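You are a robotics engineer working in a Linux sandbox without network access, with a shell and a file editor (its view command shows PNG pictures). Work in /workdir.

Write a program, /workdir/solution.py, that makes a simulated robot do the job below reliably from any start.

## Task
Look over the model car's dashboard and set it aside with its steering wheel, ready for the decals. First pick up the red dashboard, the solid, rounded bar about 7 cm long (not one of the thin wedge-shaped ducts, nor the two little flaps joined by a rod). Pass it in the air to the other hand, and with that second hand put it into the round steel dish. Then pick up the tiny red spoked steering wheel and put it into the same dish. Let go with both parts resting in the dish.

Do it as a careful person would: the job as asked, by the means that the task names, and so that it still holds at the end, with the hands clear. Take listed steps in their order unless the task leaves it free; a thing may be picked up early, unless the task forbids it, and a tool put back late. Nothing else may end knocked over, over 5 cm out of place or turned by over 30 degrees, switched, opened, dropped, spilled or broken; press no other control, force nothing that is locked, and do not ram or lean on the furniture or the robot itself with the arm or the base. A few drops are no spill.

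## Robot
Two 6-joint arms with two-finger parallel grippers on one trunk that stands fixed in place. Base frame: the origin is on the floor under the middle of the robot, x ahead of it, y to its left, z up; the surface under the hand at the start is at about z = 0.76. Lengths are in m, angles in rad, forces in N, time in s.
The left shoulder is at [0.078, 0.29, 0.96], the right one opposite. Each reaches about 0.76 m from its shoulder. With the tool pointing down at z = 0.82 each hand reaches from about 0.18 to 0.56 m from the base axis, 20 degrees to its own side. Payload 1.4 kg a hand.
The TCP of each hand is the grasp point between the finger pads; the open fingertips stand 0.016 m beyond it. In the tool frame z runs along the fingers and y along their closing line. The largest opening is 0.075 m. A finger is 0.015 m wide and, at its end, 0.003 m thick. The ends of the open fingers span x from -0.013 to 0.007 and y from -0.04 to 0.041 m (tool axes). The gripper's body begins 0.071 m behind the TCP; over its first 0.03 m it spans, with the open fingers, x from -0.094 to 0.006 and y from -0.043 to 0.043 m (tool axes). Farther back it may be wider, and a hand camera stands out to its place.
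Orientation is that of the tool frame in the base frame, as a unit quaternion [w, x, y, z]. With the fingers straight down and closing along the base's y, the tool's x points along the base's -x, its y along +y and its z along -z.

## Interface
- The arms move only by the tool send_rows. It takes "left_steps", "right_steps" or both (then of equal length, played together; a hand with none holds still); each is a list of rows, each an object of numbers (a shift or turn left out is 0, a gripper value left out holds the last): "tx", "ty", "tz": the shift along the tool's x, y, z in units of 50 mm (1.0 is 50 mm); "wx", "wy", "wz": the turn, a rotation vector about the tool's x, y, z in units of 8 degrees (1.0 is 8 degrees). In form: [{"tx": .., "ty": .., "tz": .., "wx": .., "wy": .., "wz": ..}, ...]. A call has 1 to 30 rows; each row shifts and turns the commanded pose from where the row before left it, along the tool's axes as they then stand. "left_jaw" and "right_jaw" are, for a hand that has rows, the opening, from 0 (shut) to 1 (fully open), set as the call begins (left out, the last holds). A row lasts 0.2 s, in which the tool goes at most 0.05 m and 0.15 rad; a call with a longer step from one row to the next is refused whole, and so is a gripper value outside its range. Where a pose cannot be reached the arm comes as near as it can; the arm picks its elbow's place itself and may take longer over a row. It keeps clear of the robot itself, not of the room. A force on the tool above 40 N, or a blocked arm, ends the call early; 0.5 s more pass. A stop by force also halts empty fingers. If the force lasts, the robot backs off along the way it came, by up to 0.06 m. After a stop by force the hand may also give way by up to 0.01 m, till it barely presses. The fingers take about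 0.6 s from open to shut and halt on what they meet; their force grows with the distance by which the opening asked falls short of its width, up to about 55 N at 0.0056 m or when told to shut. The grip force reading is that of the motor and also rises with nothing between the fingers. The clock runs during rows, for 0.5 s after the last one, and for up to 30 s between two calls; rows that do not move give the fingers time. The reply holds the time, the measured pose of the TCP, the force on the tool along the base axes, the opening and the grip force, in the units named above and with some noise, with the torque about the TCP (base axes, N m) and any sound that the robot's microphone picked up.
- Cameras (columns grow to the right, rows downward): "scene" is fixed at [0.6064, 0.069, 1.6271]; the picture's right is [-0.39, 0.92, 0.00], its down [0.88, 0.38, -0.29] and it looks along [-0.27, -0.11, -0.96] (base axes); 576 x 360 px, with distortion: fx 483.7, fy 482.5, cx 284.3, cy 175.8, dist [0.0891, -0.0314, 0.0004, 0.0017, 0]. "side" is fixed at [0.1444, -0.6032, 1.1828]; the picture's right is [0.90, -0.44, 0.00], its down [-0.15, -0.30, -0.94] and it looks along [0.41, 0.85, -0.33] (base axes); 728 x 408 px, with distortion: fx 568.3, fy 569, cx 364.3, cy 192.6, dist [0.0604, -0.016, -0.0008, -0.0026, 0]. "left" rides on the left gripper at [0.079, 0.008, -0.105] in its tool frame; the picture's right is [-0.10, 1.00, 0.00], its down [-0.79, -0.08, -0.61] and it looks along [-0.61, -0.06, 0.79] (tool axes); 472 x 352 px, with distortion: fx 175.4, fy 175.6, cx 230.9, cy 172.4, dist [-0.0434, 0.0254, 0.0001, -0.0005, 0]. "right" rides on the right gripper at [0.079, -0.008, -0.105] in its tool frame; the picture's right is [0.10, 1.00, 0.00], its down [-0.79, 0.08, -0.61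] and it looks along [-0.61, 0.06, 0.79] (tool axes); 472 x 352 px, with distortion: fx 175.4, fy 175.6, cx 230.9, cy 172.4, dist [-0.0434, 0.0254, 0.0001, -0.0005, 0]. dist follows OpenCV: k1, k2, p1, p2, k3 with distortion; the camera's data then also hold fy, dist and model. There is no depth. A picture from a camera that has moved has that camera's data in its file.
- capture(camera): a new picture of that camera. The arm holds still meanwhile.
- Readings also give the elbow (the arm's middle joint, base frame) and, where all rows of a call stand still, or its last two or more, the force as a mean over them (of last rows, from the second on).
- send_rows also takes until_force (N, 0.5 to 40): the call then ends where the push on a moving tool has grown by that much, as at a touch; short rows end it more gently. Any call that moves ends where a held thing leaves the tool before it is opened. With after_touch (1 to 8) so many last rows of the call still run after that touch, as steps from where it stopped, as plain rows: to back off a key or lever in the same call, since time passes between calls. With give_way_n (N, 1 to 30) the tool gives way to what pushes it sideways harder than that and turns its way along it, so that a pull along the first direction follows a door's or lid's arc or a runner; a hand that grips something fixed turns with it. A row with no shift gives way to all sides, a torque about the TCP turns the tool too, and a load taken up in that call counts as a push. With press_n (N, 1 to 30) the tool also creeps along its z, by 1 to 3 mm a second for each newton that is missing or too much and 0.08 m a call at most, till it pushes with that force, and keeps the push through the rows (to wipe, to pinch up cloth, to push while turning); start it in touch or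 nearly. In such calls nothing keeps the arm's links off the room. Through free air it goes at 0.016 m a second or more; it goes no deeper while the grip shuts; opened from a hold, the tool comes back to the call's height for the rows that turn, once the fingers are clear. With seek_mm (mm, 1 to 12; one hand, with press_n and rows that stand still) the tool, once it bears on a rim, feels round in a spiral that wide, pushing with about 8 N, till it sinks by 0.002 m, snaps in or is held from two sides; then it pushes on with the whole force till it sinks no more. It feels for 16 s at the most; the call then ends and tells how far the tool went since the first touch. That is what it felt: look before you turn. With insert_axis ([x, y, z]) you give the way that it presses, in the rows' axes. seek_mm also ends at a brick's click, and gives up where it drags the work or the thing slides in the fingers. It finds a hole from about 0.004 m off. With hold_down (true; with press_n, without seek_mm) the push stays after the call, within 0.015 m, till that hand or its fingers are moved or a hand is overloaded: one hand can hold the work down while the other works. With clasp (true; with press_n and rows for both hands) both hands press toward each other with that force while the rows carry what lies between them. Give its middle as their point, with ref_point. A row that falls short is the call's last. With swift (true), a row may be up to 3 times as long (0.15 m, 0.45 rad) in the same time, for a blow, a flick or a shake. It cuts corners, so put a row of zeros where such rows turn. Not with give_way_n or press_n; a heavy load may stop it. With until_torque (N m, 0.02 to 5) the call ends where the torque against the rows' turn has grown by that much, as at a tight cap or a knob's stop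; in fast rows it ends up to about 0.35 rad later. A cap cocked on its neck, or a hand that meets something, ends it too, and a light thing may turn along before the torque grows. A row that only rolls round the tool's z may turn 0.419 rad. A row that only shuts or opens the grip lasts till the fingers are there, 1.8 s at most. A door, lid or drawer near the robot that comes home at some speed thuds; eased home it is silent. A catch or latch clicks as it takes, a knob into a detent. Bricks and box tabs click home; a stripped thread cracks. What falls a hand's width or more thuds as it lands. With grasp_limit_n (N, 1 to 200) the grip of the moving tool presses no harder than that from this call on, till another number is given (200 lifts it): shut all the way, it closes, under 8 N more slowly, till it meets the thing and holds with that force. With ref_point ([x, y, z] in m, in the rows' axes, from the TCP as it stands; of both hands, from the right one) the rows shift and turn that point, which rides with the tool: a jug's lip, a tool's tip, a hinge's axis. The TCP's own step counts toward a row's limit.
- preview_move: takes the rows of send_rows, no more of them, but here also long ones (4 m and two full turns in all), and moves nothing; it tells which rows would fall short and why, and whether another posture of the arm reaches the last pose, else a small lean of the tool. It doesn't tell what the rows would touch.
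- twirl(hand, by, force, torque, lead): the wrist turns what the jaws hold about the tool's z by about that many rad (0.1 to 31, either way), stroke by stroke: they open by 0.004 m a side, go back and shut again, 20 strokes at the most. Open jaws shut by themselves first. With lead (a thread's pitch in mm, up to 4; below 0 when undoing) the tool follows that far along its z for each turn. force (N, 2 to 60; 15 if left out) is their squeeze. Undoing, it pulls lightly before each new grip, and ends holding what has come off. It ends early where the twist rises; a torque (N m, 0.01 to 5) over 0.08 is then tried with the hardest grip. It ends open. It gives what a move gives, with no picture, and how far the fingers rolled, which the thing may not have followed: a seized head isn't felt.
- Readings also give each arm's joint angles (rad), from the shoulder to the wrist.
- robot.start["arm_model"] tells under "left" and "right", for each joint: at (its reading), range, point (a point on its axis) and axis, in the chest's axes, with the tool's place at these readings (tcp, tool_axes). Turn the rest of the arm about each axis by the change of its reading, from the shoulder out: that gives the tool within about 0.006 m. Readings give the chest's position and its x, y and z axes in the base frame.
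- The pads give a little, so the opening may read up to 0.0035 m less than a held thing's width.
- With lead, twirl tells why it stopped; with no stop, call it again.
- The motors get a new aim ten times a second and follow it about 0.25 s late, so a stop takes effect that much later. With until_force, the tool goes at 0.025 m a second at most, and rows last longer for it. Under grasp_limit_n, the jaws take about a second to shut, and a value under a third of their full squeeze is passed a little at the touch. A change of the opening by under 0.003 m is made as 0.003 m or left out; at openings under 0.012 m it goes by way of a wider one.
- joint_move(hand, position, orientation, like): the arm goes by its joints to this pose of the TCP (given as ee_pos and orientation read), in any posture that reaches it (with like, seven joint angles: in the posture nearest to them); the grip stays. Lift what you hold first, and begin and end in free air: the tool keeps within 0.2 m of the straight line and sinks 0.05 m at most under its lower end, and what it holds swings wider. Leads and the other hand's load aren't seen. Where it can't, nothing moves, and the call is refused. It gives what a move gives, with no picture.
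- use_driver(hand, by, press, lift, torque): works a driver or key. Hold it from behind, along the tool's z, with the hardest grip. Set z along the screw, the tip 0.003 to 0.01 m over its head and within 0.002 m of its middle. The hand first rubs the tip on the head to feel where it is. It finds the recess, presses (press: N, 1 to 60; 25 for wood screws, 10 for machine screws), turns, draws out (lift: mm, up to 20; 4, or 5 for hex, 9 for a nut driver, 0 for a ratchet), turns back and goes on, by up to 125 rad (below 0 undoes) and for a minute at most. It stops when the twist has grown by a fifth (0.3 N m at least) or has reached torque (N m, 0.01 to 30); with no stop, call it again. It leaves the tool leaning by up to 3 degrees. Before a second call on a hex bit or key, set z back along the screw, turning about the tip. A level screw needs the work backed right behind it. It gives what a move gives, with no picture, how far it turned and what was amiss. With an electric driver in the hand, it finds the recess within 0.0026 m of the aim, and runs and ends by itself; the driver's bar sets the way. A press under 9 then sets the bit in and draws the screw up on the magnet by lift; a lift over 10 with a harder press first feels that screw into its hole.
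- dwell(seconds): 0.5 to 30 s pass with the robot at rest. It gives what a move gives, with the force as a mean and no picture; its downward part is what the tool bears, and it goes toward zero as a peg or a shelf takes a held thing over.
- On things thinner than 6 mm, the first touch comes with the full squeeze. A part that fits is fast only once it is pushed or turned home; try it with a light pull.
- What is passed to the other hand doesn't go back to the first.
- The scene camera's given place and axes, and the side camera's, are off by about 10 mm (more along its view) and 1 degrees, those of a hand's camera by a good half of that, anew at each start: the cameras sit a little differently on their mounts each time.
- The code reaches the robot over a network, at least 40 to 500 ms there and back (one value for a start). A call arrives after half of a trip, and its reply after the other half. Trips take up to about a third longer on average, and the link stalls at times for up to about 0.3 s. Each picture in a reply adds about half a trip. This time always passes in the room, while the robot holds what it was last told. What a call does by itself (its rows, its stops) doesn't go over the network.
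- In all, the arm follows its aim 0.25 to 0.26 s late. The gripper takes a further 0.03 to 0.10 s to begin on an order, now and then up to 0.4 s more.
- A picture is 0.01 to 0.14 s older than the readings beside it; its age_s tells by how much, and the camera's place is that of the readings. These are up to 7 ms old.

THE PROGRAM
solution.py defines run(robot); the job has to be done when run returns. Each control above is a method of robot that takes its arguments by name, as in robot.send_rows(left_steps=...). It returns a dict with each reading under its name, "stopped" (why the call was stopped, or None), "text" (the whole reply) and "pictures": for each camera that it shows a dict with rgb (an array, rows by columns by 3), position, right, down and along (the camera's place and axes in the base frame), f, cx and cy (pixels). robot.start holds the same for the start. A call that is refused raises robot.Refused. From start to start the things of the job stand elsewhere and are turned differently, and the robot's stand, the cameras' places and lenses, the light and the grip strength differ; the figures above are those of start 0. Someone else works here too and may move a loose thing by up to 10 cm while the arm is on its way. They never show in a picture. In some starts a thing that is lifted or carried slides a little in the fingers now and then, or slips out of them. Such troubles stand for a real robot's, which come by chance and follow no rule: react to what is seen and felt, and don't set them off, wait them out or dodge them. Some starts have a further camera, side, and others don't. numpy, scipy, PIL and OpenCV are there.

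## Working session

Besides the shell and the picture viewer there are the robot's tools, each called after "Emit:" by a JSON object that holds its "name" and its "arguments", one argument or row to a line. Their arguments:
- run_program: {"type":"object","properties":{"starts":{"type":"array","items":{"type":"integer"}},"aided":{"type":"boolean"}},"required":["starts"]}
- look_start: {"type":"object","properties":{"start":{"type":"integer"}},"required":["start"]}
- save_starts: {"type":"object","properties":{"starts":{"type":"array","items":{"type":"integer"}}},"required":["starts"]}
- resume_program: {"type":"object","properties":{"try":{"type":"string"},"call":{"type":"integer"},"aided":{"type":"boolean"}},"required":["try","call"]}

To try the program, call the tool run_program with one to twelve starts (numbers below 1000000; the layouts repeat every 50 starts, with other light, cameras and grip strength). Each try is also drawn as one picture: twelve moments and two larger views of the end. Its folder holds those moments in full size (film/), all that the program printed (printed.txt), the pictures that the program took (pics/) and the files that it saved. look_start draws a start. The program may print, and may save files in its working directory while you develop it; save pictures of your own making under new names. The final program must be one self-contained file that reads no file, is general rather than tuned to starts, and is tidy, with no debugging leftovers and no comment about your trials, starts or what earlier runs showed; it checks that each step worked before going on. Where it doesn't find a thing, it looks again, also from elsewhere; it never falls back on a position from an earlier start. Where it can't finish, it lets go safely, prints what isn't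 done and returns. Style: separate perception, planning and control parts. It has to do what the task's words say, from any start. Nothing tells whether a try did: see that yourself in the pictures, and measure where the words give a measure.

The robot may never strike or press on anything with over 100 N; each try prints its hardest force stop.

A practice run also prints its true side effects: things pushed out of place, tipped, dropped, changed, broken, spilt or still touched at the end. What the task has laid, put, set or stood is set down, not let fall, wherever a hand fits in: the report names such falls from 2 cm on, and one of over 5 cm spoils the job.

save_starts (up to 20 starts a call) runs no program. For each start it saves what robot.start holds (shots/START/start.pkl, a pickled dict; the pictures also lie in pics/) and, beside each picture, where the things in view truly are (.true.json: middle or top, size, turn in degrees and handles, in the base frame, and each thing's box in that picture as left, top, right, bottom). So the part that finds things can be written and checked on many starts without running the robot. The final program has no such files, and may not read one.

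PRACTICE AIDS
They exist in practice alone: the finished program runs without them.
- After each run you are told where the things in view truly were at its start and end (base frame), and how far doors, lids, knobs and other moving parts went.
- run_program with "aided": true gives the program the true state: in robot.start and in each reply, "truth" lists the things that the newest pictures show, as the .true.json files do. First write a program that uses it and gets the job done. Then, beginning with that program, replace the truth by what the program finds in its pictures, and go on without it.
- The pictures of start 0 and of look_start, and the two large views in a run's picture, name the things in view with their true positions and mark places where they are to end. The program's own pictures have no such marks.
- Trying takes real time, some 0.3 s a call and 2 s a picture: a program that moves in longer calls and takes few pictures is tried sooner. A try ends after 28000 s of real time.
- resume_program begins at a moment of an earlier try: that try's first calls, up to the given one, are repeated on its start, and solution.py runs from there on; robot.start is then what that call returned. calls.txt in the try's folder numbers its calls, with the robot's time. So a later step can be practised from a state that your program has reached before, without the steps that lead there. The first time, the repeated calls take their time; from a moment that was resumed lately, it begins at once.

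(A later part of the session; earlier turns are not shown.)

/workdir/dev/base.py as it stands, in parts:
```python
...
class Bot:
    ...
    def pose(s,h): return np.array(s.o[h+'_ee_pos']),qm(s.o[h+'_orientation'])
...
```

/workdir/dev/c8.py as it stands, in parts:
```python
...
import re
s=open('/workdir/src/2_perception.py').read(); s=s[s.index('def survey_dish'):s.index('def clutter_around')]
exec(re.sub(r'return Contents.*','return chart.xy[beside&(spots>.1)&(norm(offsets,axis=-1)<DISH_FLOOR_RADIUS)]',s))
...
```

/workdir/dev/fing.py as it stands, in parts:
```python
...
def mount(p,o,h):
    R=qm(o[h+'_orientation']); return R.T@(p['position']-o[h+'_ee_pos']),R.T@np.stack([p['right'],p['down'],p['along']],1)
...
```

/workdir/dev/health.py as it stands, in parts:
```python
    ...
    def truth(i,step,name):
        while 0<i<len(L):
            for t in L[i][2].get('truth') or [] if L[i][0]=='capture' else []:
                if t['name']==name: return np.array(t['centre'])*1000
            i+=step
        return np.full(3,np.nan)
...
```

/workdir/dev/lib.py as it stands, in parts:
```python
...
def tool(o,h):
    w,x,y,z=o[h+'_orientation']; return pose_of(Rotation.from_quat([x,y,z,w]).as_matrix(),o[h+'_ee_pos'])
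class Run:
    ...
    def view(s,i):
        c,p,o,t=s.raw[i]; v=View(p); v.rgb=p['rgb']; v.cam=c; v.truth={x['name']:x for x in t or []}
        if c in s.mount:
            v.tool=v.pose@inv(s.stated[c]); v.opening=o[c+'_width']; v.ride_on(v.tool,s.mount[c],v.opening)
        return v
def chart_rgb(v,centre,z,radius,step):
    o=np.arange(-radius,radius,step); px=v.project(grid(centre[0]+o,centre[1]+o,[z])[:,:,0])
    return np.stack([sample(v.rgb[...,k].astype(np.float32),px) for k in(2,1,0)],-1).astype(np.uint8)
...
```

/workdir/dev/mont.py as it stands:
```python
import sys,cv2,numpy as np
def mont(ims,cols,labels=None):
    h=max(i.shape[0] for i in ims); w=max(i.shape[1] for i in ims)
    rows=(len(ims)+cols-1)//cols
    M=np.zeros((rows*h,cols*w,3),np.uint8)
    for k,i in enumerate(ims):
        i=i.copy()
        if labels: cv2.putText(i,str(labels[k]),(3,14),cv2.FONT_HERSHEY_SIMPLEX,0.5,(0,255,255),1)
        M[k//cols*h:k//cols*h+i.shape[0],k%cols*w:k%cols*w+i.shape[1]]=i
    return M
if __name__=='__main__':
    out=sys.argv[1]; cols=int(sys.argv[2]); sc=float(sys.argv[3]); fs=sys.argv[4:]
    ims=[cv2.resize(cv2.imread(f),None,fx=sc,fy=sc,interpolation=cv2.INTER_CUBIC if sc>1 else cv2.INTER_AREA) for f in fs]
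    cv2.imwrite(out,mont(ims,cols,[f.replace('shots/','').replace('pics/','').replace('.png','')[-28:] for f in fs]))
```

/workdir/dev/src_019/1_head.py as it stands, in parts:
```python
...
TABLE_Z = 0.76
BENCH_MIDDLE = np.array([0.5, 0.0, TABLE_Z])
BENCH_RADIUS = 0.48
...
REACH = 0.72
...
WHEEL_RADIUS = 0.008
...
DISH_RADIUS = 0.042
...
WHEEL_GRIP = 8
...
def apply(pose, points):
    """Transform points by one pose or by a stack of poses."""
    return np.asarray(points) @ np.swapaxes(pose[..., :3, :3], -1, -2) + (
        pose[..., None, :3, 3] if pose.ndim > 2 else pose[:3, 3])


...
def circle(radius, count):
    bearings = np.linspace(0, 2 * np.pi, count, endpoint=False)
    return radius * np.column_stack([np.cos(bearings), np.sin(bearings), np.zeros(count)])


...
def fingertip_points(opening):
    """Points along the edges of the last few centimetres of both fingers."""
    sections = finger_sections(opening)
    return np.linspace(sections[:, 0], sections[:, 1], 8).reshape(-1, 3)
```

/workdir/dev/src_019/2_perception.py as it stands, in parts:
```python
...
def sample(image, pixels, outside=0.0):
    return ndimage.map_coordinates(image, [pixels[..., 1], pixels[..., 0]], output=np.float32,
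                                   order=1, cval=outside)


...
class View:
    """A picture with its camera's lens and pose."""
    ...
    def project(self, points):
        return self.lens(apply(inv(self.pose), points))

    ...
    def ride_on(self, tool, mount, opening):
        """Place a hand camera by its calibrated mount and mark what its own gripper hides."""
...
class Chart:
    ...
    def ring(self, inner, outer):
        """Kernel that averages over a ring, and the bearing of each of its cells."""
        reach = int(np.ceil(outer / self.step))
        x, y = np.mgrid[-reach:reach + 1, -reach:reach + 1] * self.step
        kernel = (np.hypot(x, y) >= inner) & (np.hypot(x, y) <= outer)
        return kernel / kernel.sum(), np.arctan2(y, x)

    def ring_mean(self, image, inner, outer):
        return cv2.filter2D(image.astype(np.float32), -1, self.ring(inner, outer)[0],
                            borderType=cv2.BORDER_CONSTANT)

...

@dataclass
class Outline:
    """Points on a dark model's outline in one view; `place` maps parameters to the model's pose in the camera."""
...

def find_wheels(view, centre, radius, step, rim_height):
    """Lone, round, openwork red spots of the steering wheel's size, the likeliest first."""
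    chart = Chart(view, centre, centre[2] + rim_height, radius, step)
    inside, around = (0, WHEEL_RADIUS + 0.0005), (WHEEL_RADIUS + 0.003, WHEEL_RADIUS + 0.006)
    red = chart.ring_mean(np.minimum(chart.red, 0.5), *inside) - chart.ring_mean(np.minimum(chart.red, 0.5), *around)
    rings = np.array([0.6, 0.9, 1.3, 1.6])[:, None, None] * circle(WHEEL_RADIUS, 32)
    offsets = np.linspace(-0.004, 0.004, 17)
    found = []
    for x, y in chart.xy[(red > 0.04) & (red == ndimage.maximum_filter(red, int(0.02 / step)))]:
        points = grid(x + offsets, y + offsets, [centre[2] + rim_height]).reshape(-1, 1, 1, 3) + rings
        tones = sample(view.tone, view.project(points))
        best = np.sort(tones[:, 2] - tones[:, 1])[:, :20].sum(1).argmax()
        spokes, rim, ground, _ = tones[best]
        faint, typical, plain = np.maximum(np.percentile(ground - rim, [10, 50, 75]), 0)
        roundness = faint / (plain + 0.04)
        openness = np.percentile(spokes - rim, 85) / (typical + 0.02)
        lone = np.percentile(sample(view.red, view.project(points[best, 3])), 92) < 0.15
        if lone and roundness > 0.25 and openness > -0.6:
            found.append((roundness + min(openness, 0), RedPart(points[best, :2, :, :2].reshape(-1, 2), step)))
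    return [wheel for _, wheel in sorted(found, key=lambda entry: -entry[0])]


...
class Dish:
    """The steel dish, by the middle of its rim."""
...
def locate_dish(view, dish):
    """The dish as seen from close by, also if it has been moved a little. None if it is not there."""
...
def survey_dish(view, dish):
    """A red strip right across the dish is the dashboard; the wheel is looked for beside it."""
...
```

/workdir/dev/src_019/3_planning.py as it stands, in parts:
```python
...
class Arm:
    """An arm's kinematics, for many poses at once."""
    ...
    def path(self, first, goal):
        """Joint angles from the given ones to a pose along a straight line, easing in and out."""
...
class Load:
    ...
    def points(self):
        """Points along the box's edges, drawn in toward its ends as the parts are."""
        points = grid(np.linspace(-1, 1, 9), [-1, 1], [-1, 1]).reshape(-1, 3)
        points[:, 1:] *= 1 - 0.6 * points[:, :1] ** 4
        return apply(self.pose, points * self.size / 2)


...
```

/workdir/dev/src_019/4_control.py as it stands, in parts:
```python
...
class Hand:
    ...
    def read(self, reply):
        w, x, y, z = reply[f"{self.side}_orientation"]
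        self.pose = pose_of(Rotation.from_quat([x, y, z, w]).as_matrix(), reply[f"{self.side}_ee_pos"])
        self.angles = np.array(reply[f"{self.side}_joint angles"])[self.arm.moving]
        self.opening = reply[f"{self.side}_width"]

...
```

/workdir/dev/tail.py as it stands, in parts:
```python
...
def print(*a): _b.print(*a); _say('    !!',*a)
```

```bash
cd /workdir && for r in 020_start23 020_start73; do echo == $r; grep -E -B1 'locate_dish|find_dishes' runs/$r/trace.txt | grep -v '^--' | cut -c1-110; done | head -70; cat > dev/c7.py <<'EOF'
exec(open('/workdir/dev/lib.py').read())
import json
def pic(r,n):
    p=json.load(open(f'{r}/pics/{n}.json')); p['rgb']=cv2.imread(f'{r}/pics/{n}.png')[...,::-1].copy(); return p
ims=[];lab=[]
R=Run('/workdir/runs/020_start23')
for n in ('544_left','548_left'):
    p=pic('/workdir/runs/019_start23',n); v=View(p); v.ride_on(v.pose@inv(R.stated['left']),R.mount['left'],.075)
    d=locate_dish(v,Dish(np.array([.603,-.006,.777]))); 
    _s=shows_wheel
    def shows_wheel(view,chart,region):
        red = np.minimum(chart.red, 0.7)
        spots = chart.ring_mean(red - ndimage.grey_opening(red, footprint=chart.ring(0, 0.0045)[0] > 0), 0, 0.003)
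        m=region & (spots > 0.1); hubs = chart.points[m][:, None]
        inner, rim, outer = (sample(view.red - view.tone, view.project(hubs + circle(scale * WHEEL_RADIUS, 32))) for scale in (0.6, 0.9, 1.25))
        s=np.mean(rim - (inner + outer) / 2 > 0.055, axis=1)
        if len(s): print(n,s.max(),spots[m][s.argmax()],(hubs[s.argmax()]-d.rim)*1000)
        im=chart_rgb(view,d.centre,d.rim[2]-.008,DISH_RADIUS+.01,.0005); im[~region]=im[~region]*.7
        if len(s): im[tuple(np.argwhere(m)[s.argmax()])]=(0,255,0)
        ims.append(cv2.resize(im,(472,352))); lab.append(n)
        return np.any(s>.6)
    v.rgb=p['rgb']; c=survey_dish(v,d); print(n,d,c.dashboard,c.wheel)
for r,i in(('020_start23',162),('020_start73',166)):
    v=Run('/workdir/runs/'+r).view(i); ims.append(v.rgb[...,::-1].copy()); lab.append(r)
cv2.imwrite('/workdir/dev/m.png',mont(ims,2,lab))
EOF
python dev/c7.py
```

```text
== 020_start23
7 scene [('dashboard', [500, 157, 765], -162.0, 0), ('arts dish', [601, -7, 768], 85.0, 0), ('ing wheel', [477
    find_dishes (Dish([0.6   0.003 0.777]))
71 right [('dashboard', [601, -5, 791], 132.0, 59), ('arts dish', [601, -7, 768], 85.0, 0), ('ing wheel', [477
    find_dishes (Dish([0.601 0.014 0.777]))
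    locate_dish Dish([0.604  0.0047 0.7949])
74 right [('dashboard', [605, -4, 793], 132.0, 60), ('arts dish', [601, -7, 768], 85.0, 0), ('ing wheel', [477
    locate_dish Dish([0.6044 0.0049 0.7941])
88 right [('dashboard', [612, -1, 780], 131.0, 60), ('arts dish', [606, -6, 768], 88.0, 0), ('ing wheel', [477
    locate_dish Dish([0.6085 0.0068 0.7948])
93 right [('dashboard', [606, -6, 772], 123.0, 16), ('arts dish', [606, -6, 768], 88.0, 0), ('ing wheel', [477
    locate_dish Dish([0.6096 0.0099 0.7971])
162 left [('dashboard', [606, -6, 772], 123.0, 16), ('arts dish', [606, -6, 768], 88.0, 0), ('ing wheel', [618
    find_dishes ()
    locate_dish None
165 scene [('dashboard', [606, -6, 772], 123.0, 16), ('arts dish', [606, -6, 768], 88.0, 0), ('ing wheel', [39
    find_dishes (Dish([0.606 0.004 0.777]))
170 left [('dashboard', [606, -6, 772], 123.0, 16), ('arts dish', [606, -6, 768], 88.0, 0), ('ing wheel', [616
    find_dishes ()
    locate_dish Dish([ 0.6044 -0.      0.7629])
173 left [('dashboard', [606, -6, 772], 123.0, 16), ('arts dish', [606, -6, 768], 88.0, 0), ('ing wheel', [616
    find_dishes ()
    locate_dish Dish([ 0.6063 -0.0009  0.7618])
184 left [('dashboard', [606, -6, 772], 123.0, 15), ('arts dish', [606, -6, 768], 88.0, 0), ('ing wheel', [616
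    locate_dish Dish([ 0.6099 -0.0014  0.7604])
191 left [('dashboard', [602, -4, 772], 126.0, 14), ('arts dish', [603, -4, 768], 91.0, 0), ('ing wheel', [617
    locate_dish Dish([0.6013 0.0018 0.7646])
== 020_start73
8 scene [('dashboard', [500, 157, 765], -162.0, 0), ('arts dish', [601, -7, 768], 85.0, 0), ('ing wheel', [477
    find_dishes (Dish([ 0.611 -0.003  0.777]))
93 right [('dashboard', [612, -13, 795], 119.0, 60), ('arts dish', [601, -7, 768], 85.0, 0), ('ing wheel', [47
    find_dishes (Dish([0.601 0.013 0.777]))
    locate_dish Dish([0.6041 0.004  0.7942])
96 right [('dashboard', [609, -9, 796], 118.0, 61), ('arts dish', [601, -7, 768], 85.0, 0), ('ing wheel', [477
    locate_dish Dish([0.6027 0.0072 0.7949])
100 right [('dashboard', [604, -6, 793], 118.0, 61), ('arts dish', [601, -7, 768], 85.0, 0), ('ing wheel', [47
    locate_dish Dish([0.6029 0.0071 0.7957])
118 right [('dashboard', [609, -4, 779], 118.0, 60), ('arts dish', [604, -7, 768], 86.0, 0), ('ing wheel', [47
    locate_dish Dish([0.6042 0.0068 0.794 ])
123 right [('dashboard', [606, -5, 772], 107.0, 6), ('arts dish', [604, -7, 768], 86.0, 0), ('ing wheel', [477
    locate_dish Dish([0.6069 0.0088 0.7988])
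166 left [('dashboard', [606, -5, 772], 107.0, 6), ('arts dish', [604, -7, 768], 86.0, 0), ('ing wheel', [584,
    find_dishes ()
    locate_dish None
168 scene [('dashboard', [606, -5, 772], 107.0, 6), ('arts dish', [604, -7, 768], 86.0, 0), ('ing wheel', [404
    find_dishes (Dish([ 0.614 -0.003  0.777]))
174 left [('dashboard', [606, -5, 772], 107.0, 6), ('arts dish', [604, -7, 768], 86.0, 0), ('ing wheel', [590,
    find_dishes (Dish([0.591 0.002 0.777]))
    locate_dish Dish([0.6002 0.0001 0.7662])
544_left Dish(rim=array([ 0.6   , -0.0004,  0.7638])) True False
548_left 0.65625 0.1127835 [[ 17.5 -20.5  -8. ]]
548_left Dish(rim=array([0.6052, 0.01  , 0.7655])) True True
```

View /workdir/dev/m.png

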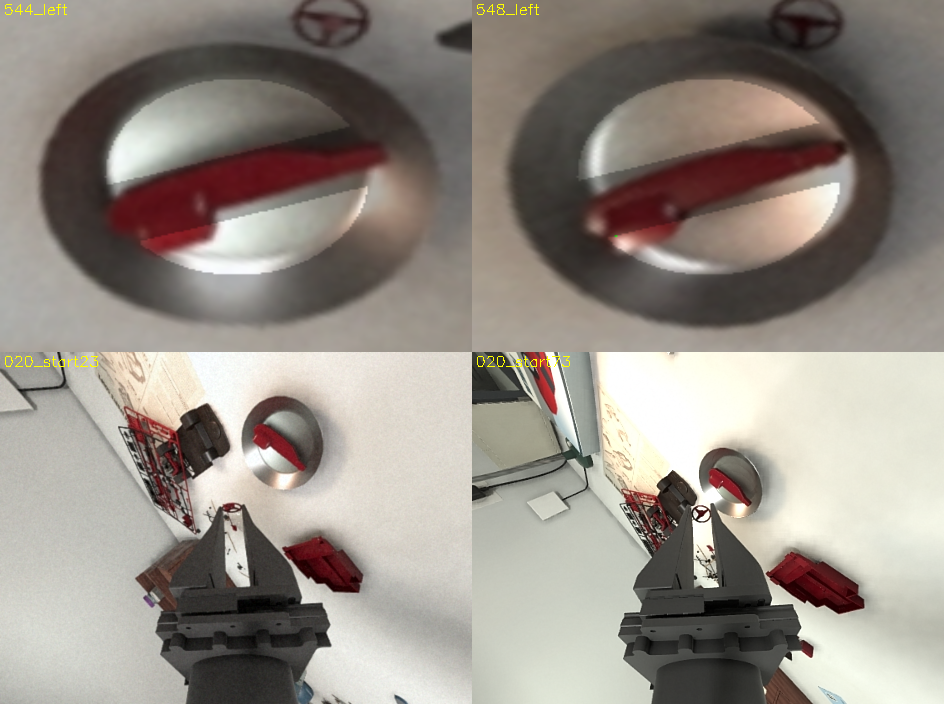

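```bash
cd /workdir && cat > dev/w20.py <<'EOF'
exec(open('/workdir/dev/lib.py').read())
from scipy.optimize import least_squares
import os
shown=False
for r in sorted(glob.glob('/workdir/runs/0[12][0-9]_*')) if len(sys.argv)<2 else sys.argv[1:]:
    if not os.path.exists(r+'/log.pkl'): continue
    R=Run(r)
    for j,(n,k,o) in enumerate(R.L):
        if k.get('grasp_limit_n')==WHEEL_GRIP:
            i=max(i for i in R.raw if i<j); v=R.view(i)
            if not v.truth: continue
            if not shown: print(v.truth['red steering wheel']); shown=True
            break
    if shown: break
EOF
python dev/w20.py; ls runs/020_start73/pics | head -20; ls dev
```

```text
{'name': 'red steering wheel', 'centre': [0.483, -0.036, 0.762], 'size': [0.017, 0.017, 0.004], 'yaw': 99.0, 'tilt': 0, 'foot_top_z': [0.76, 0.764]}
000_left.json
000_left.png
000_right.json
000_right.png
000_scene.json
000_scene.png
000_side.json
000_side.png
002_left.json
002_left.png
004_right.json
004_right.png
010_scene.json
010_scene.png
011_scene.json
011_scene.png
016_left.json
016_left.png
020_left.json
020_left.png
allfits0.pkl
allfits1.pkl
allviews.py
alt_again.py
alt_all.py
alt_grid.py
alt_rot.py
ba.py
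ba2.py
base.py
build.sh
c1.py
c2.py
c3.py
c4.py
c5.py
c6.py
c7.py
c8.py
close.py
crop.py
crops.py
e1.py
e2.py
e3.py
ed.py
fault.py
fault2.py
fing.pkl
fing.py
fing2.py
g1.py
g2.py
g3.py
g4.py
g5.py
geo.py
h10.py
h11.py
h12.py
h13.py
h14.py
h15.py
h16.py
h17.py
h9.py
health.py
ho.py
j4.py
lag.py
lib.py
m.png
m2.png
mont.py
p1.py
p2.py
pnp0.py
red.py
sight.pkl
sight_again.pkl
sight_all.pkl
sight_base.pkl
sight_grid.pkl
sight_old.pkl
sight_rot.pkl
solution_019.py
src_019
src_before_seeds
summ.py
sv.sh
t1.py
t2.py
t3.py
t4.py
t5.py
t6.py
t7.py
t8.py
tail.py
tr.py
tr.sh
v.py
w1.py
w2.py
w20.py
w3.py
w4.py
w5.py
w6.py
wheels.pkl
```

```bash
cd /workdir && cat > dev/w21.py <<'EOF'
exec(open('/workdir/dev/lib.py').read())
import json,re
R=Run('/workdir/runs/020_start23')
for n in '277 302 305 308 312 317 321 324 328 333 348 351 356 361 365 382 386 390 394 411 415 418 423 427 441 445 449 453 457'.split():
    f=f'/workdir/runs/019_start23/pics/{n}_left'; p=json.load(open(f+'.json')); p['rgb']=cv2.imread(f+'.png')[...,::-1].copy()
    v=View(p); t=v.pose@inv(R.stated['left']); low=apply(t,fingertip_points(.038))[:,2].min(); v.ride_on(t,R.mount['left'],.075 if low>.795 else .038)
    o=[[(w.centre*1000).round().tolist() for w in find_wheels(v,np.array([.55,.01,z]),.12,.0005,.003)][:1] for z in(.76,.748)]
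    print(n,(t[:3,3]*1000).round(),Rotation.from_matrix(t[:3,:3]).as_euler('ZYX',degrees=True).round(),round(low*1000),o)
print(np.degrees(Arm(R.L[0][2],'left').limits).round())
EOF
python dev/w21.py
cat > dev/w22.py <<'EOF'
# table height as each hand reckons it: by touch and by the dish
exec(open('/workdir/dev/lib.py').read())
import os,re
for r in sorted(glob.glob('/workdir/runs/01[1278]_*')+glob.glob('/workdir/runs/020_*')):
    L=pickle.load(open(r+'/log.pkl','rb')); ev=[]; n=0
    for l in open(r+'/trace.txt'):
        if l[0].isdigit():
            n=int(l.split()[0]); nm,k,o=L[n]
            if 'grasp_limit_n' in k and 'pick_up' in l:
                h='left' if 'left_steps' in k else 'right'; t=tool(o,h); ev.append(f"{h[0]}T{(apply(t,fingertip_points(.03))[:,2].min()-.76)*1000:+.0f}")
        elif 'locate_dish Dish' in l:
            z=float(re.findall(r'[-\d.]+',l)[-1]); e=f"{L[n][1]['camera'][0]}D{(z-.777)*1000:+.0f}"
            if ev and ev[-1][:2]==e[:2]: ev[-1]=ev[-1].split('/')[0]+'/'+e[2:]
            else: ev.append(e)
    print(r[14:],*ev)
EOF
python dev/w22.py
```

```text
277 [501.  74. 775.] [-110.   -0. -180.] 759 [[[502.0, 72.0]], [[505.0, 79.0]]]
302 [553.  24. 838.] [170.  30. 180.] 821 [[[541.0, 30.0]], [[551.0, 28.0]]]
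305 [538.  28. 837.] [ 170.   25. -180.] 820 [[[541.0, 32.0]], [[551.0, 30.0]]]
308 [536.  31. 793.] [ 170.   25. -180.] 776 [[], []]
312 [539.  33. 837.] [ 170.   25. -180.] 820 [[[542.0, 34.0]], [[552.0, 31.0]]]
317 [539.  34. 793.] [170.  25. 180.] 776 [[], [[554.0, 28.0]]]
321 [540.  35. 840.] [ 170.   25. -180.] 823 [[[541.0, 33.0]], [[551.0, 30.0]]]
324 [537.  33. 797.] [170.  25. 180.] 780 [[], []]
328 [539.  33. 841.] [ 170.   25. -180.] 824 [[[540.0, 32.0]], [[550.0, 29.0]]]
333 [537.  32. 795.] [170.  25. 180.] 778 [[[538.0, 30.0]], [[552.0, 26.0]]]
348 [535.  30. 770.] [170.  24. 179.] 753 [[], [[554.0, 25.0]]]
351 [535.  30. 834.] [170.  25. 180.] 817 [[[540.0, 31.0]], [[551.0, 29.0]]]
356 [544.  30. 787.] [170.  25. 180.] 770 [[], []]
361 [543.  30. 829.] [170.  25. 180.] 812 [[[543.0, 31.0]], [[553.0, 28.0]]]
365 [548.  28. 790.] [ 170.   26. -180.] 773 [[], [[556.0, 27.0]]]
382 [553.  23. 838.] [170.  30. 180.] 821 [[[541.0, 30.0]], [[551.0, 28.0]]]
386 [540.  29. 796.] [ 170.   25. -180.] 779 [[], [[554.0, 28.0]]]
390 [540.  30. 841.] [ 170.   25. -180.] 824 [[[542.0, 32.0]], [[552.0, 30.0]]]
394 [540.  33. 796.] [170.  25. 180.] 779 [[[540.0, 32.0]], [[554.0, 28.0]]]
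411 [540.  32. 770.] [170.  25. 180.] 752 [[], []]
415 [541.  30. 839.] [170.  25. 180.] 822 [[[541.0, 31.0]], [[551.0, 29.0]]]
418 [546.  28. 788.] [ 170.   25. -180.] 771 [[], []]
423 [547.  30. 828.] [170.  25. 180.] 811 [[[544.0, 32.0]], [[554.0, 30.0]]]
427 [550.  31. 790.] [170.  25. 180.] 773 [[], [[556.0, 27.0]]]
441 [553.  27. 769.] [169.  26. 180.] 752 [[], []]
445 [552.  27. 830.] [ 170.   25. -180.] 813 [[[545.0, 30.0]], [[555.0, 28.0]]]
449 [548.  29. 786.] [ 170.   30. -180.] 770 [[], []]
453 [549.  29. 829.] [170.  30. 180.] 812 [[[540.0, 31.0]], [[551.0, 28.0]]]
457 [545.  29. 786.] [ 160.   25. -180.] 769 [[], [[556.0, 27.0]]]
[[-147.  172.]
 [ -87.  117.]
 [  34.  174.]
 [ -87.   87.]
 [   3.  177.]
 [-117.  117.]]
011_start16 lT+0 rD-2/-1 rT+0 rD-2/-0
011_start17 lT+1 rD+7/+10 rT-0 rD+8/+10
011_start18 lT+0 rD-1/+1 rT-0 rD-2/+1
011_start19 lT+5 rD+2/+3 rT-1 rD-3/-2
011_start56 lT-1 rD+0/+4 rT-0 rD+0/-1
011_start65 lT-0 rD+1/+3 rT+0 rD+1/+3
012_start50 lT+1 rD+5/+5 rT+3 rD+1/+3
012_start51 lT+5 rD-11/-5 rT-2 rD-6/-2
012_start52 lT-1 rD-11/-7 rT-5 rD-13/-12
012_start53 lT+2 rD+3/+9 rT-0 rD+4/+8
012_start54 lT+1 rD-6/-5 rT+0 rD-6/-5
012_start55 lT+4 rD+2/+5 rT+1 rD+1/-1
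012_start57 lT-0 rD+3/+6 rT+2 rD+3/+6
012_start58 lT-1 rD-1/+3 rT+2 rD+2/+4
017_start101 lT+7 lT+0 rD-3/-6 rT-2 rD-6/-2
017_start102 lT-1 rD-11/-5 rT-6 rD-10/-5
017_start109 lT-1 rD+1/+2 rT+1 rD+10/+14
017_start110 lT+1 rD+2/+4 rT+1 rD+1/+3
017_start112 lT+0 rD+2/+2 rT-1 rD-1/+2
017_start113 lT+3 rD-4/-4 rT+0 rD-4/-2
017_start115 lT-0 rD+0/+2 rT+1 rD+1/+3
017_start119 lT+4 rD+1/+2 rT-1 rD-0/+0
018_start100 lT-0 rD+1/+4 rT+3 rD+0/+2
018_start101 lT+3 rD-5/-6 rT-2 rD-10/-4
018_start102 lT-2 rD-13/-7 rT-3 rD-11/-10
018_start103 lT+1 rD+1/+6 rT-0 rD+2/+6
018_start106 lT-1 rD+3/+6 rT-0 rD+2/+6
018_start108 lT-1 rD+0/+3 rT+2 rD+2/+3
020_start23 lT-1 rD+18/+20 lT-7 lD-14/-12
020_start73 lT-3 rD+17/+22 lT-2 lD-11
```

```bash
cd /workdir && cat > dev/w23.py <<'EOF'
exec(open('/workdir/dev/lib.py').read())
import json,re,inspect
src=open('/workdir/src/2_perception.py').read(); s=src[src.index('def find_wheels'):src.index('@dataclass\nclass Dish')]
s=s.replace("        if lone and","        print('    ',(points[best,0].mean(0)[:2]*1000).round(),'lone',lone,'round',round(roundness,2),'open',round(openness,2),np.percentile(ground-rim,[10,25,35,50,75]).round(2))\n        if lone and").replace("    rings =","    print('    redmax',red.max().round(3),'seen',chart.seen.mean().round(2))\n    rings =")
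exec(s)
R=Run('/workdir/runs/020_start23'); ims=[];lab=[]
for n,z in [(308,.76),(317,.76),(324,.76),(348,.753),(356,.753),(365,.753),(411,.752),(441,.752),(449,.752)]:
    f=f'/workdir/runs/019_start23/pics/{n}_left'; p=json.load(open(f+'.json')); p['rgb']=cv2.imread(f+'.png')[...,::-1].copy()
    v=View(p); v.rgb=p['rgb']; t=v.pose@inv(R.stated['left']); v.ride_on(t,R.mount['left'],.038); print(n)
    find_wheels(v,np.array([.545,.03,z]),.03,.0005,.003)
    ims.append(cv2.resize(chart_rgb(v,[.545,.03],z+.003,.03,.0005),(300,300))); lab.append(str(n))
cv2.imwrite('/workdir/dev/m.png',mont(ims,5,lab))
EOF
python dev/w23.py; cat dev/w6.py; cat dev/fault.py; cat dev/fault2.py
```

```text
308
    redmax 0.144 seen 0.96
     [539.  31.] lone True round 0.0 open 0.09 [-0.05  0.12  0.34  0.44  0.55]
317
    redmax 0.145 seen 0.95
     [539.  32.] lone True round 0.18 open 0.0 [0.1  0.15 0.28 0.38 0.51]
324
    redmax 0.145 seen 0.97
     [539.  30.] lone True round 0.01 open 0.24 [0.01 0.11 0.24 0.41 0.51]
348
    redmax 0.125 seen 0.83
     [546.  26.] lone True round 0.13 open -0.16 [0.08 0.16 0.34 0.48 0.57]
356
    redmax 0.175 seen 0.99
     [550.  29.] lone True round 0.0 open 0.23 [-0.02  0.15  0.39  0.55  0.64]
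365
    redmax 0.177 seen 1.0
     [550.  28.] lone True round 0.27 open 0.38 [0.19 0.27 0.44 0.57 0.65]
411
    redmax 0.147 seen 0.85
     [549.  27.] lone True round 0.15 open -0.04 [0.1  0.22 0.43 0.52 0.6 ]
441
    redmax 0.17 seen 0.92
     [551.  26.] lone True round 0.16 open 0.12 [0.12 0.2  0.39 0.55 0.71]
449
    redmax 0.188 seen 1.0
     [547.  27.] lone True round 0.07 open 0.23 [0.05 0.29 0.48 0.53 0.7 ]
exec(open('/workdir/dev/lib.py').read())
import re
from scipy.optimize import minimize
for r in sys.argv[1:]:
    R=Run(r); L=R.L
    for i in R.raw:
        if i+1<len(L) and L[i+1][1].get('grasp_limit_n')==8:
            v=R.view(i); table=apply(v.tool,fingertip_points(v.opening))[:,2].min(); t=v.truth['red steering wheel']
            w=find_wheels(v,np.append(v.tool[:2,3],table),.04,.0005)[0]
            def f(p):
                c=np.array([*(w.centre+p[:2]/1000),table+.003]); T=[sample(v.tone,v.project(c+circle((p[2]+d)/1000,72))) for d in(-.5,.5)]
                return (T[0]-T[1]).mean()
            o=min((minimize(f,[0,0,r0],method='Nelder-Mead',options=dict(initial_simplex=np.array([0,0,r0])+np.vstack([np.zeros(3),.5*np.eye(3)]))) for r0 in(7.8,8.4)),key=lambda o:o.fun)
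            el=np.degrees(np.arcsin(unit(v.pose[:3,3]-np.append(w.centre,table))[2]))
            print(r[5:],i,'tilt',t['tilt'],'elev',round(el),o.x.round(2),'size',t.get('size'),'grip',L[i+1][2][v.cam+'_width'])
_send=Hand.send; _todo={'wheel':.4}
def _faulty(self,steps,**k):
    st=[x.name for x in _tb.extract_stack()]
    if self.load and 'travel' in st and 'rise' not in st and len(steps)>9:
        key='giver' if 'hand_over' in st else 'wheel' if self.load.size[0]<.03 else 'taker'
        if key in _todo:
            _send(self,steps[:int(_todo.pop(key)*(len(steps)-3))]); _say('    !! injected',key)
            _send(self,[STILL],**{self.side+'_jaw':.45}); _send(self,[STILL],**{self.side+'_jaw':0.})
            self.aim=self.pose; raise Setback('test drop '+key)
    return _send(self,steps,**k)
Hand.send=_faulty
_rc=relay_cost
def relay_cost(giver,taker,part,dish): return _rc(giver,taker,part,dish)+(1000 if giver.points[0,1]>0 else 0)
_rng=np.random.default_rng(); _lay=Job.lay_in_dish; _pick=Job.pick_up; _n=Counter()
def _off():
    a=_rng.uniform(1.2,5.1); d=_rng.uniform(.05,.1)*np.array([np.cos(a),np.sin(a)]); _say('    !! offset',d); return d
def _l(self,hand):
    _n['dish']+=1
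    if _n['dish']<3: self.dish=Dish(self.dish.rim+np.append(_off(),0))
    return _lay(self,hand)
def _p(self,hand,part,finder,planner):
    if finder is not find_dashboards:
        _n['wheel']+=1
        if _n['wheel']<2: part.centre=part.centre+_off()
    return _pick(self,hand,part,finder,planner)
Job.lay_in_dish=_l; Job.pick_up=_p
```

View /workdir/dev/m.png

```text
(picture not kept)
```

```bash
cd /workdir && cat > dev/w24.py <<'EOF'
# cache: views in which the wheel was looked for
exec(open('/workdir/dev/lib.py').read())
import os,json
D=[]
for r in sorted(glob.glob('/workdir/runs/01[0-7]_*')+glob.glob('/workdir/runs/02[0-9]_*')):
    if not os.path.exists(r+'/log.pkl'): continue
    R=Run(r); n=0; todo=[]
    for l in open(r+'/trace.txt'):
        if l[0].isdigit(): n=int(l.split()[0])
        elif 'find_wheels' in l: todo.append(n)
    for i in todo:
        v=R.view(i)
        if not v.truth: continue
        w=v.truth.get('red steering wheel'); z=TABLE_Z
        if v.cam in R.mount:
            low=apply(v.tool,fingertip_points(v.opening))[:,2].min(); z=low if low<.768 else z
            a=(BENCH_MIDDLE,BENCH_RADIUS,.001) if low>.85 else (np.append(v.tool[:2,3],z),.16,.0005)
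        else: a=(BENCH_MIDDLE,BENCH_RADIUS,.001)
        D.append((f'{r[14:]}:{i}:{v.cam}',R.raw[i][1],v.pose,v.hidden,a,w and w['centre'][:2]))
R=Run('/workdir/runs/020_start23')
for n,z in [(302,.76),(308,.76),(317,.76),(324,.76),(333,.76),(348,.753),(356,.753),(365,.753),(386,.76),(411,.752),(418,.752),(441,.752),(449,.752)]:
    f=f'/workdir/runs/019_start23/pics/{n}_left'; p=json.load(open(f+'.json')); p['rgb']=cv2.imread(f+'.png')[...,::-1].copy()
    v=View(p); v.ride_on(v.pose@inv(R.stated['left']),R.mount['left'],.038); D.append((f'rim:{n}',p,v.pose,v.hidden,(np.array([.545,.03,z]),.16,.0005),[.55,.02]))
pickle.dump(D,open('/workdir/dev/wheelviews.pkl','wb')); print(len(D))
EOF
python dev/w24.py
cat > dev/w25.py <<'EOF'
exec(open('/workdir/dev/lib.py').read())
k=float(sys.argv[1]); src=open('/workdir/dev/src_019/2_perception.py').read(); s=src[src.index('def find_wheels'):src.index('@dataclass\nclass Dish')]
s=s.replace("sample(view.tone,",f"sample(view.tone-{k}*view.red,").replace("        if lone and","        C.append((points[best,0].mean(0)[:2],lone,roundness,openness,ground-rim))\n        if lone and"); exec(s)
O=[]
for name,p,pose,hid,a,w in pickle.load(open('/workdir/dev/wheelviews.pkl','rb')):
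    v=View(p); v.pose=pose; v.hidden=hid; C=[]; find_wheels(v,*a,.003); O.append((name,w,C))
pickle.dump(O,open(f'/workdir/dev/wheelc_{sys.argv[1]}.pkl','wb'))
EOF
cat > dev/w26.py <<'EOF'
exec(open('/workdir/dev/lib.py').read())
def reach(c): return c[0]>.25 and min(norm(c-[.078,s*.29]) for s in(1,-1))<REACH
base={}
for k in sys.argv[1:]:
    T=[];F=[];miss=[];sh=[]
    for name,w,C in pickle.load(open(f'/workdir/dev/wheelc_{k}.pkl','rb')):
        t=[c for c in C if w and norm(c[0]-w)<.03]
        if t:
            c=max(t,key=lambda c:c[2]); T.append((c[2],c[3])); sh.append(norm(base.setdefault(name,c[0])-c[0])*1000)
            if not(c[1] and c[2]>.25 and c[3]>-.6): miss.append((name,bool(c[1]),round(float(c[2]),2),round(float(c[3]),2)))
        F+=[(round(float(c[2]),2),round(float(c[3]),2),name,(c[0]*1000).round().tolist()) for c in C if not(w and norm(c[0]-w)<.03) and c[1] and c[2]>.2 and c[3]>-.7 and reach(c[0])]
    print('k',k,len(T),np.percentile(T,[1,5,25,50],axis=0).T.round(2).tolist(),'shift',np.percentile(sh,[50,90,99,100]).round(1)); print('  miss',miss); print('  false',len(F),sorted(F)[::-1][:12])
EOF
export OMP_NUM_THREADS=1 OPENBLAS_NUM_THREADS=1; (python dev/w25.py 0 & python dev/w25.py 1; wait; python dev/w25.py 2); python dev/w26.py 0 1 2
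```

```text
323
k 0 300 [[0.01, 0.12, 0.54, 0.64], [-0.43, -0.13, 0.2, 0.39]] shift [0. 0. 0. 0.]
  miss [('013_start59:243:scene', True, 0.08, -0.22), ('013_start59:255:right', True, 0.03, 0.06), ('013_start59:265:scene', True, 0.01, 0.16), ('013_start59:283:right', True, 0.03, 0.01), ('013_start59:294:scene', True, 0.12, -0.43), ('013_start59:317:right', True, 0.11, 0.12), ('013_start59:327:scene', True, 0.12, -0.41), ('013_start59:347:right', True, 0.04, -0.04), ('013_start59:357:scene', True, 0.03, 0.12), ('013_start59:389:scene', True, 0.11, -0.23), ('013_start59:400:right', True, 0.04, -0.02), ('017_start110:112:scene', True, 0.1, -0.05), ('rim:308', True, 0.0, 0.09), ('rim:317', True, 0.18, 0.0), ('rim:324', True, 0.01, 0.24), ('rim:348', True, 0.13, -0.16), ('rim:356', True, 0.0, 0.23), ('rim:386', True, 0.03, 0.24), ('rim:411', True, 0.15, -0.04), ('rim:418', True, 0.14, 0.38), ('rim:441', True, 0.16, 0.12), ('rim:449', True, 0.07, 0.23)]
  false 30 [(0.72, -0.08, '017_start110:112:scene', [452.0, -64.0]), (0.62, -0.16, '017_start112:107:scene', [536.0, -237.0]), (0.58, -0.26, '017_start113:134:scene', [457.0, -119.0]), (0.51, -0.54, '013_start59:311:right', [504.0, -95.0]), (0.5, 0.12, '017_start101:201:scene', [558.0, -152.0]), (0.46, -0.19, '011_start16:115:scene', [368.0, -208.0]), (0.44, -0.09, '013_start62:360:right', [745.0, -183.0]), (0.43, -0.33, '013_start59:374:right', [505.0, -95.0]), (0.38, -0.12, '010_start12:116:scene', [545.0, -256.0]), (0.36, -0.36, '011_start65:110:scene', [598.0, -101.0]), (0.32, -0.08, '013_start62:258:right', [747.0, -187.0]), (0.32, -0.48, '011_start18:100:scene', [592.0, -151.0])]
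k 1 300 [[0.05, 0.21, 0.54, 0.61], [-0.56, -0.18, 0.19, 0.39]] shift [0.  0.5 0.7 6.4]
  miss [('013_start59:243:scene', True, 0.17, -0.35), ('013_start59:255:right', True, 0.03, 0.1), ('013_start59:265:scene', True, 0.05, 0.21), ('013_start59:278:right', True, 0.69, -0.63), ('013_start59:283:right', True, 0.07, 0.04), ('013_start59:294:scene', True, 0.14, -0.35), ('013_start59:307:right', True, 0.72, -0.62), ('013_start59:317:right', True, 0.1, 0.2), ('013_start59:327:scene', True, 0.21, -0.21), ('013_start59:340:right', True, 0.67, -0.66), ('013_start59:347:right', True, 0.04, -0.02), ('013_start59:357:scene', True, 0.02, 0.05), ('013_start59:389:scene', True, 0.18, -0.33), ('013_start59:400:right', True, 0.06, -0.03), ('017_start110:112:scene', True, 0.13, -0.11), ('rim:308', True, 0.11, 0.05), ('rim:324', True, 0.19, 0.19), ('rim:356', True, 0.22, 0.24), ('rim:386', True, 0.09, 0.27), ('rim:411', True, 0.21, -0.03), ('rim:441', True, 0.22, 0.18), ('rim:449', True, 0.23, 0.28)]
  false 42 [(0.68, -0.19, '017_start110:112:scene', [452.0, -64.0]), (0.65, -0.7, '013_start59:311:right', [505.0, -95.0]), (0.63, -0.26, '017_start112:107:scene', [536.0, -237.0]), (0.57, -0.38, '017_start113:134:scene', [457.0, -119.0]), (0.57, -0.46, '010_start15:116:scene', [291.0, -17.0]), (0.55, -0.5, '013_start59:374:right', [505.0, -95.0]), (0.5, -0.01, '017_start101:201:scene', [558.0, -152.0]), (0.46, -0.47, '011_start18:100:scene', [592.0, -151.0]), (0.44, -0.34, '011_start16:115:scene', [367.0, -207.0]), (0.36, -0.07, '013_start62:360:right', [745.0, -183.0]), (0.36, -0.16, '010_start12:116:scene', [545.0, -256.0]), (0.34, -0.06, '011_start56:104:scene', [515.0, -65.0])]
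k 2 300 [[0.06, 0.27, 0.52, 0.59], [-0.65, -0.18, 0.19, 0.4]] shift [0.  0.5 0.7 8.7]
  miss [('013_start59:243:scene', True, 0.16, -0.45), ('013_start59:255:right', True, 0.03, 0.15), ('013_start59:265:scene', True, 0.08, 0.2), ('013_start59:278:right', True, 0.78, -0.76), ('013_start59:283:right', True, 0.06, 0.12), ('013_start59:294:scene', True, 0.16, -0.51), ('013_start59:307:right', True, 0.74, -0.76), ('013_start59:317:right', True, 0.13, 0.25), ('013_start59:327:scene', True, 0.22, -0.18), ('013_start59:340:right', True, 0.71, -0.74), ('013_start59:347:right', True, 0.02, 0.17), ('013_start59:357:scene', True, 0.01, 0.01), ('013_start59:370:right', True, 0.67, -0.64), ('013_start59:389:scene', True, 0.18, -0.34), ('013_start59:400:right', True, 0.08, 0.01), ('013_start63:265:right', True, 0.24, 0.25), ('017_start110:112:scene', True, 0.16, -0.16), ('rim:386', True, 0.14, 0.28)]
  false 55 [(0.64, -0.22, '017_start110:112:scene', [452.0, -64.0]), (0.64, -0.34, '017_start112:107:scene', [536.0, -237.0]), (0.6, -0.63, '013_start59:374:right', [506.0, -95.0]), (0.57, -0.46, '017_start113:134:scene', [457.0, -119.0]), (0.53, -0.49, '010_start15:116:scene', [292.0, -16.0]), (0.48, -0.1, '017_start101:201:scene', [558.0, -152.0]), (0.44, -0.44, '011_start18:100:scene', [592.0, -151.0]), (0.42, -0.37, '011_start16:115:scene', [367.0, -207.0]), (0.41, -0.35, '013_start62:296:right', [744.0, -181.0]), (0.39, -0.31, '017_start119:101:scene', [588.0, -63.0]), (0.38, -0.58, '012_start57:102:scene', [730.0, 459.0]), (0.37, -0.32, '012_start58:109:scene', [549.0, -102.0])]
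```

```bash
cd /workdir && cat > dev/w27.py <<'EOF'
exec(open('/workdir/dev/lib.py').read())
import re
def reach(c): return c[0]>.25 and min(norm(c-[.078,s*.29]) for s in(1,-1))<REACH
def dish(name):
    if name.startswith('rim'): return np.array([.6,0])
    m=re.findall(r"'arts dish', \[(-?\d+), (-?\d+)",open(f"/workdir/runs/{name.split(':')[0]}/trace.txt").read()); return np.array(m[-1],float)/1000
for k in '012':
  O=pickle.load(open(f'/workdir/dev/wheelc_{k}.pkl','rb'))
  for pc in (10,20,30):
    T=[];F=[];Rm=[];U=[]
    def rd(c): a,b=np.maximum(np.percentile(c[4],[pc,75]),0); return round(float(a/(b+.04)),2)
    for name,w,C in O:
        t=[c for c in C if w and norm(c[0]-w)<.045]
        if t: (Rm if name.startswith('rim') else U if name.startswith('013_start59') else T).append(max(map(rd,t)))
        F+=[(rd(c),name[4:],(c[0]*1000).round().astype(int).tolist()) for c in C if not(w and norm(c[0]-w)<.045) and norm(c[0]-dish(name))>.06 and c[1] and c[3]>-.6 and reach(c[0])]
    print('k',k,'pc',pc,'true',sorted(T)[:5],'rim',sorted(Rm)[:8],'\n    false',[f[0] for f in sorted(F)[::-1][:14]],sorted(F)[::-1][:5])
EOF
python dev/w27.py
```

```text
k 0 pc 10 true [0.29, 0.35, 0.35, 0.35, 0.37] rim [0.0, 0.0, 0.01, 0.03, 0.07, 0.13, 0.14, 0.15] 
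    false [0.62, 0.44, 0.32, 0.29, 0.29, 0.27, 0.26, 0.24, 0.23, 0.23, 0.21, 0.2, 0.19, 0.18] [(0.62, 'start112:107:scene', [536, -237]), (0.44, 'start62:360:right', [745, -183]), (0.32, 'start62:258:right', [747, -187]), (0.29, 'start62:296:right', [744, -185]), (0.29, 'start15:116:scene', [291, -15])]
k 0 pc 20 true [0.41, 0.41, 0.42, 0.44, 0.45] rim [0.12, 0.17, 0.18, 0.18, 0.18, 0.19, 0.22, 0.25] 
    false [0.66, 0.48, 0.41, 0.39, 0.37, 0.36, 0.36, 0.35, 0.34, 0.33, 0.32, 0.31, 0.27, 0.26] [(0.66, 'start112:107:scene', [536, -237]), (0.48, 'start62:360:right', [745, -183]), (0.41, 'start62:258:right', [747, -187]), (0.39, 'start15:116:scene', [291, -15]), (0.37, 'start59:342:right', [672, -131])]
k 0 pc 30 true [0.48, 0.48, 0.5, 0.5, 0.5] rim [0.29, 0.36, 0.4, 0.4, 0.4, 0.44, 0.44, 0.5] 
    false [0.69, 0.52, 0.51, 0.49, 0.49, 0.48, 0.48, 0.47, 0.45, 0.45, 0.44, 0.43, 0.43, 0.43] [(0.69, 'start112:107:scene', [536, -237]), (0.52, 'start62:360:right', [745, -183]), (0.51, 'start110:112:scene', [522, -99]), (0.49, 'start15:116:scene', [291, -15]), (0.49, 'start110:112:scene', [534, -102])]
k 1 pc 10 true [0.27, 0.28, 0.31, 0.36, 0.36] rim [0.09, 0.11, 0.19, 0.21, 0.22, 0.22, 0.23, 0.25] 
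    false [0.63, 0.57, 0.36, 0.31, 0.3, 0.29, 0.29, 0.29, 0.25, 0.25, 0.24, 0.23, 0.23, 0.22] [(0.63, 'start112:107:scene', [536, -237]), (0.57, 'start15:116:scene', [291, -17]), (0.36, 'start62:360:right', [745, -183]), (0.31, 'start12:116:scene', [319, 21]), (0.3, 'start62:258:right', [747, -187])]
k 1 pc 20 true [0.39, 0.41, 0.42, 0.44, 0.45] rim [0.23, 0.29, 0.31, 0.32, 0.33, 0.34, 0.36, 0.36] 
    false [0.67, 0.58, 0.5, 0.4, 0.39, 0.39, 0.38, 0.37, 0.37, 0.36, 0.35, 0.33, 0.32, 0.31] [(0.67, 'start112:107:scene', [536, -237]), (0.58, 'start15:116:scene', [291, -17]), (0.5, 'start62:360:right', [745, -183]), (0.4, 'start12:116:scene', [319, 21]), (0.39, 'start67:96:scene', [736, -45])]
k 1 pc 30 true [0.49, 0.49, 0.5, 0.5, 0.51] rim [0.4, 0.44, 0.44, 0.48, 0.52, 0.53, 0.53, 0.54] 
    false [0.71, 0.65, 0.55, 0.54, 0.54, 0.51, 0.48, 0.47, 0.46, 0.46, 0.46, 0.44, 0.44, 0.43] [(0.71, 'start112:107:scene', [536, -237]), (0.65, 'start15:116:scene', [291, -17]), (0.55, 'start62:360:right', [745, -183]), (0.54, 'start110:112:scene', [534, -102]), (0.54, 'start110:112:scene', [522, -99])]
k 2 pc 10 true [0.24, 0.28, 0.29, 0.34, 0.34] rim [0.14, 0.26, 0.27, 0.3, 0.32, 0.35, 0.36, 0.38] 
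    false [0.64, 0.53, 0.41, 0.38, 0.36, 0.35, 0.3, 0.28, 0.26, 0.26, 0.25, 0.24, 0.24, 0.24] [(0.64, 'start112:107:scene', [536, -237]), (0.53, 'start15:116:scene', [292, -16]), (0.41, 'start62:296:right', [744, -181]), (0.38, 'start57:102:scene', [730, 459]), (0.36, 'start12:116:scene', [320, 28])]
k 2 pc 20 true [0.37, 0.39, 0.41, 0.42, 0.43] rim [0.34, 0.39, 0.4, 0.4, 0.42, 0.44, 0.47, 0.48] 
    false [0.7, 0.58, 0.51, 0.49, 0.46, 0.43, 0.41, 0.4, 0.38, 0.37, 0.37, 0.34, 0.34, 0.33] [(0.7, 'start112:107:scene', [536, -237]), (0.58, 'start15:116:scene', [292, -16]), (0.51, 'start62:296:right', [744, -181]), (0.49, 'start62:360:right', [745, -183]), (0.46, 'start57:102:scene', [730, 459])]
k 2 pc 30 true [0.46, 0.49, 0.49, 0.5, 0.51] rim [0.45, 0.53, 0.55, 0.55, 0.55, 0.58, 0.6, 0.6] 
    false [0.73, 0.66, 0.65, 0.58, 0.57, 0.57, 0.53, 0.53, 0.52, 0.49, 0.49, 0.48, 0.48, 0.48] [(0.73, 'start112:107:scene', [536, -237]), (0.66, 'start15:116:scene', [292, -16]), (0.65, 'start62:296:right', [744, -181]), (0.58, 'start65:110:scene', [326, -115]), (0.57, 'start12:116:scene', [638, -147])]
```

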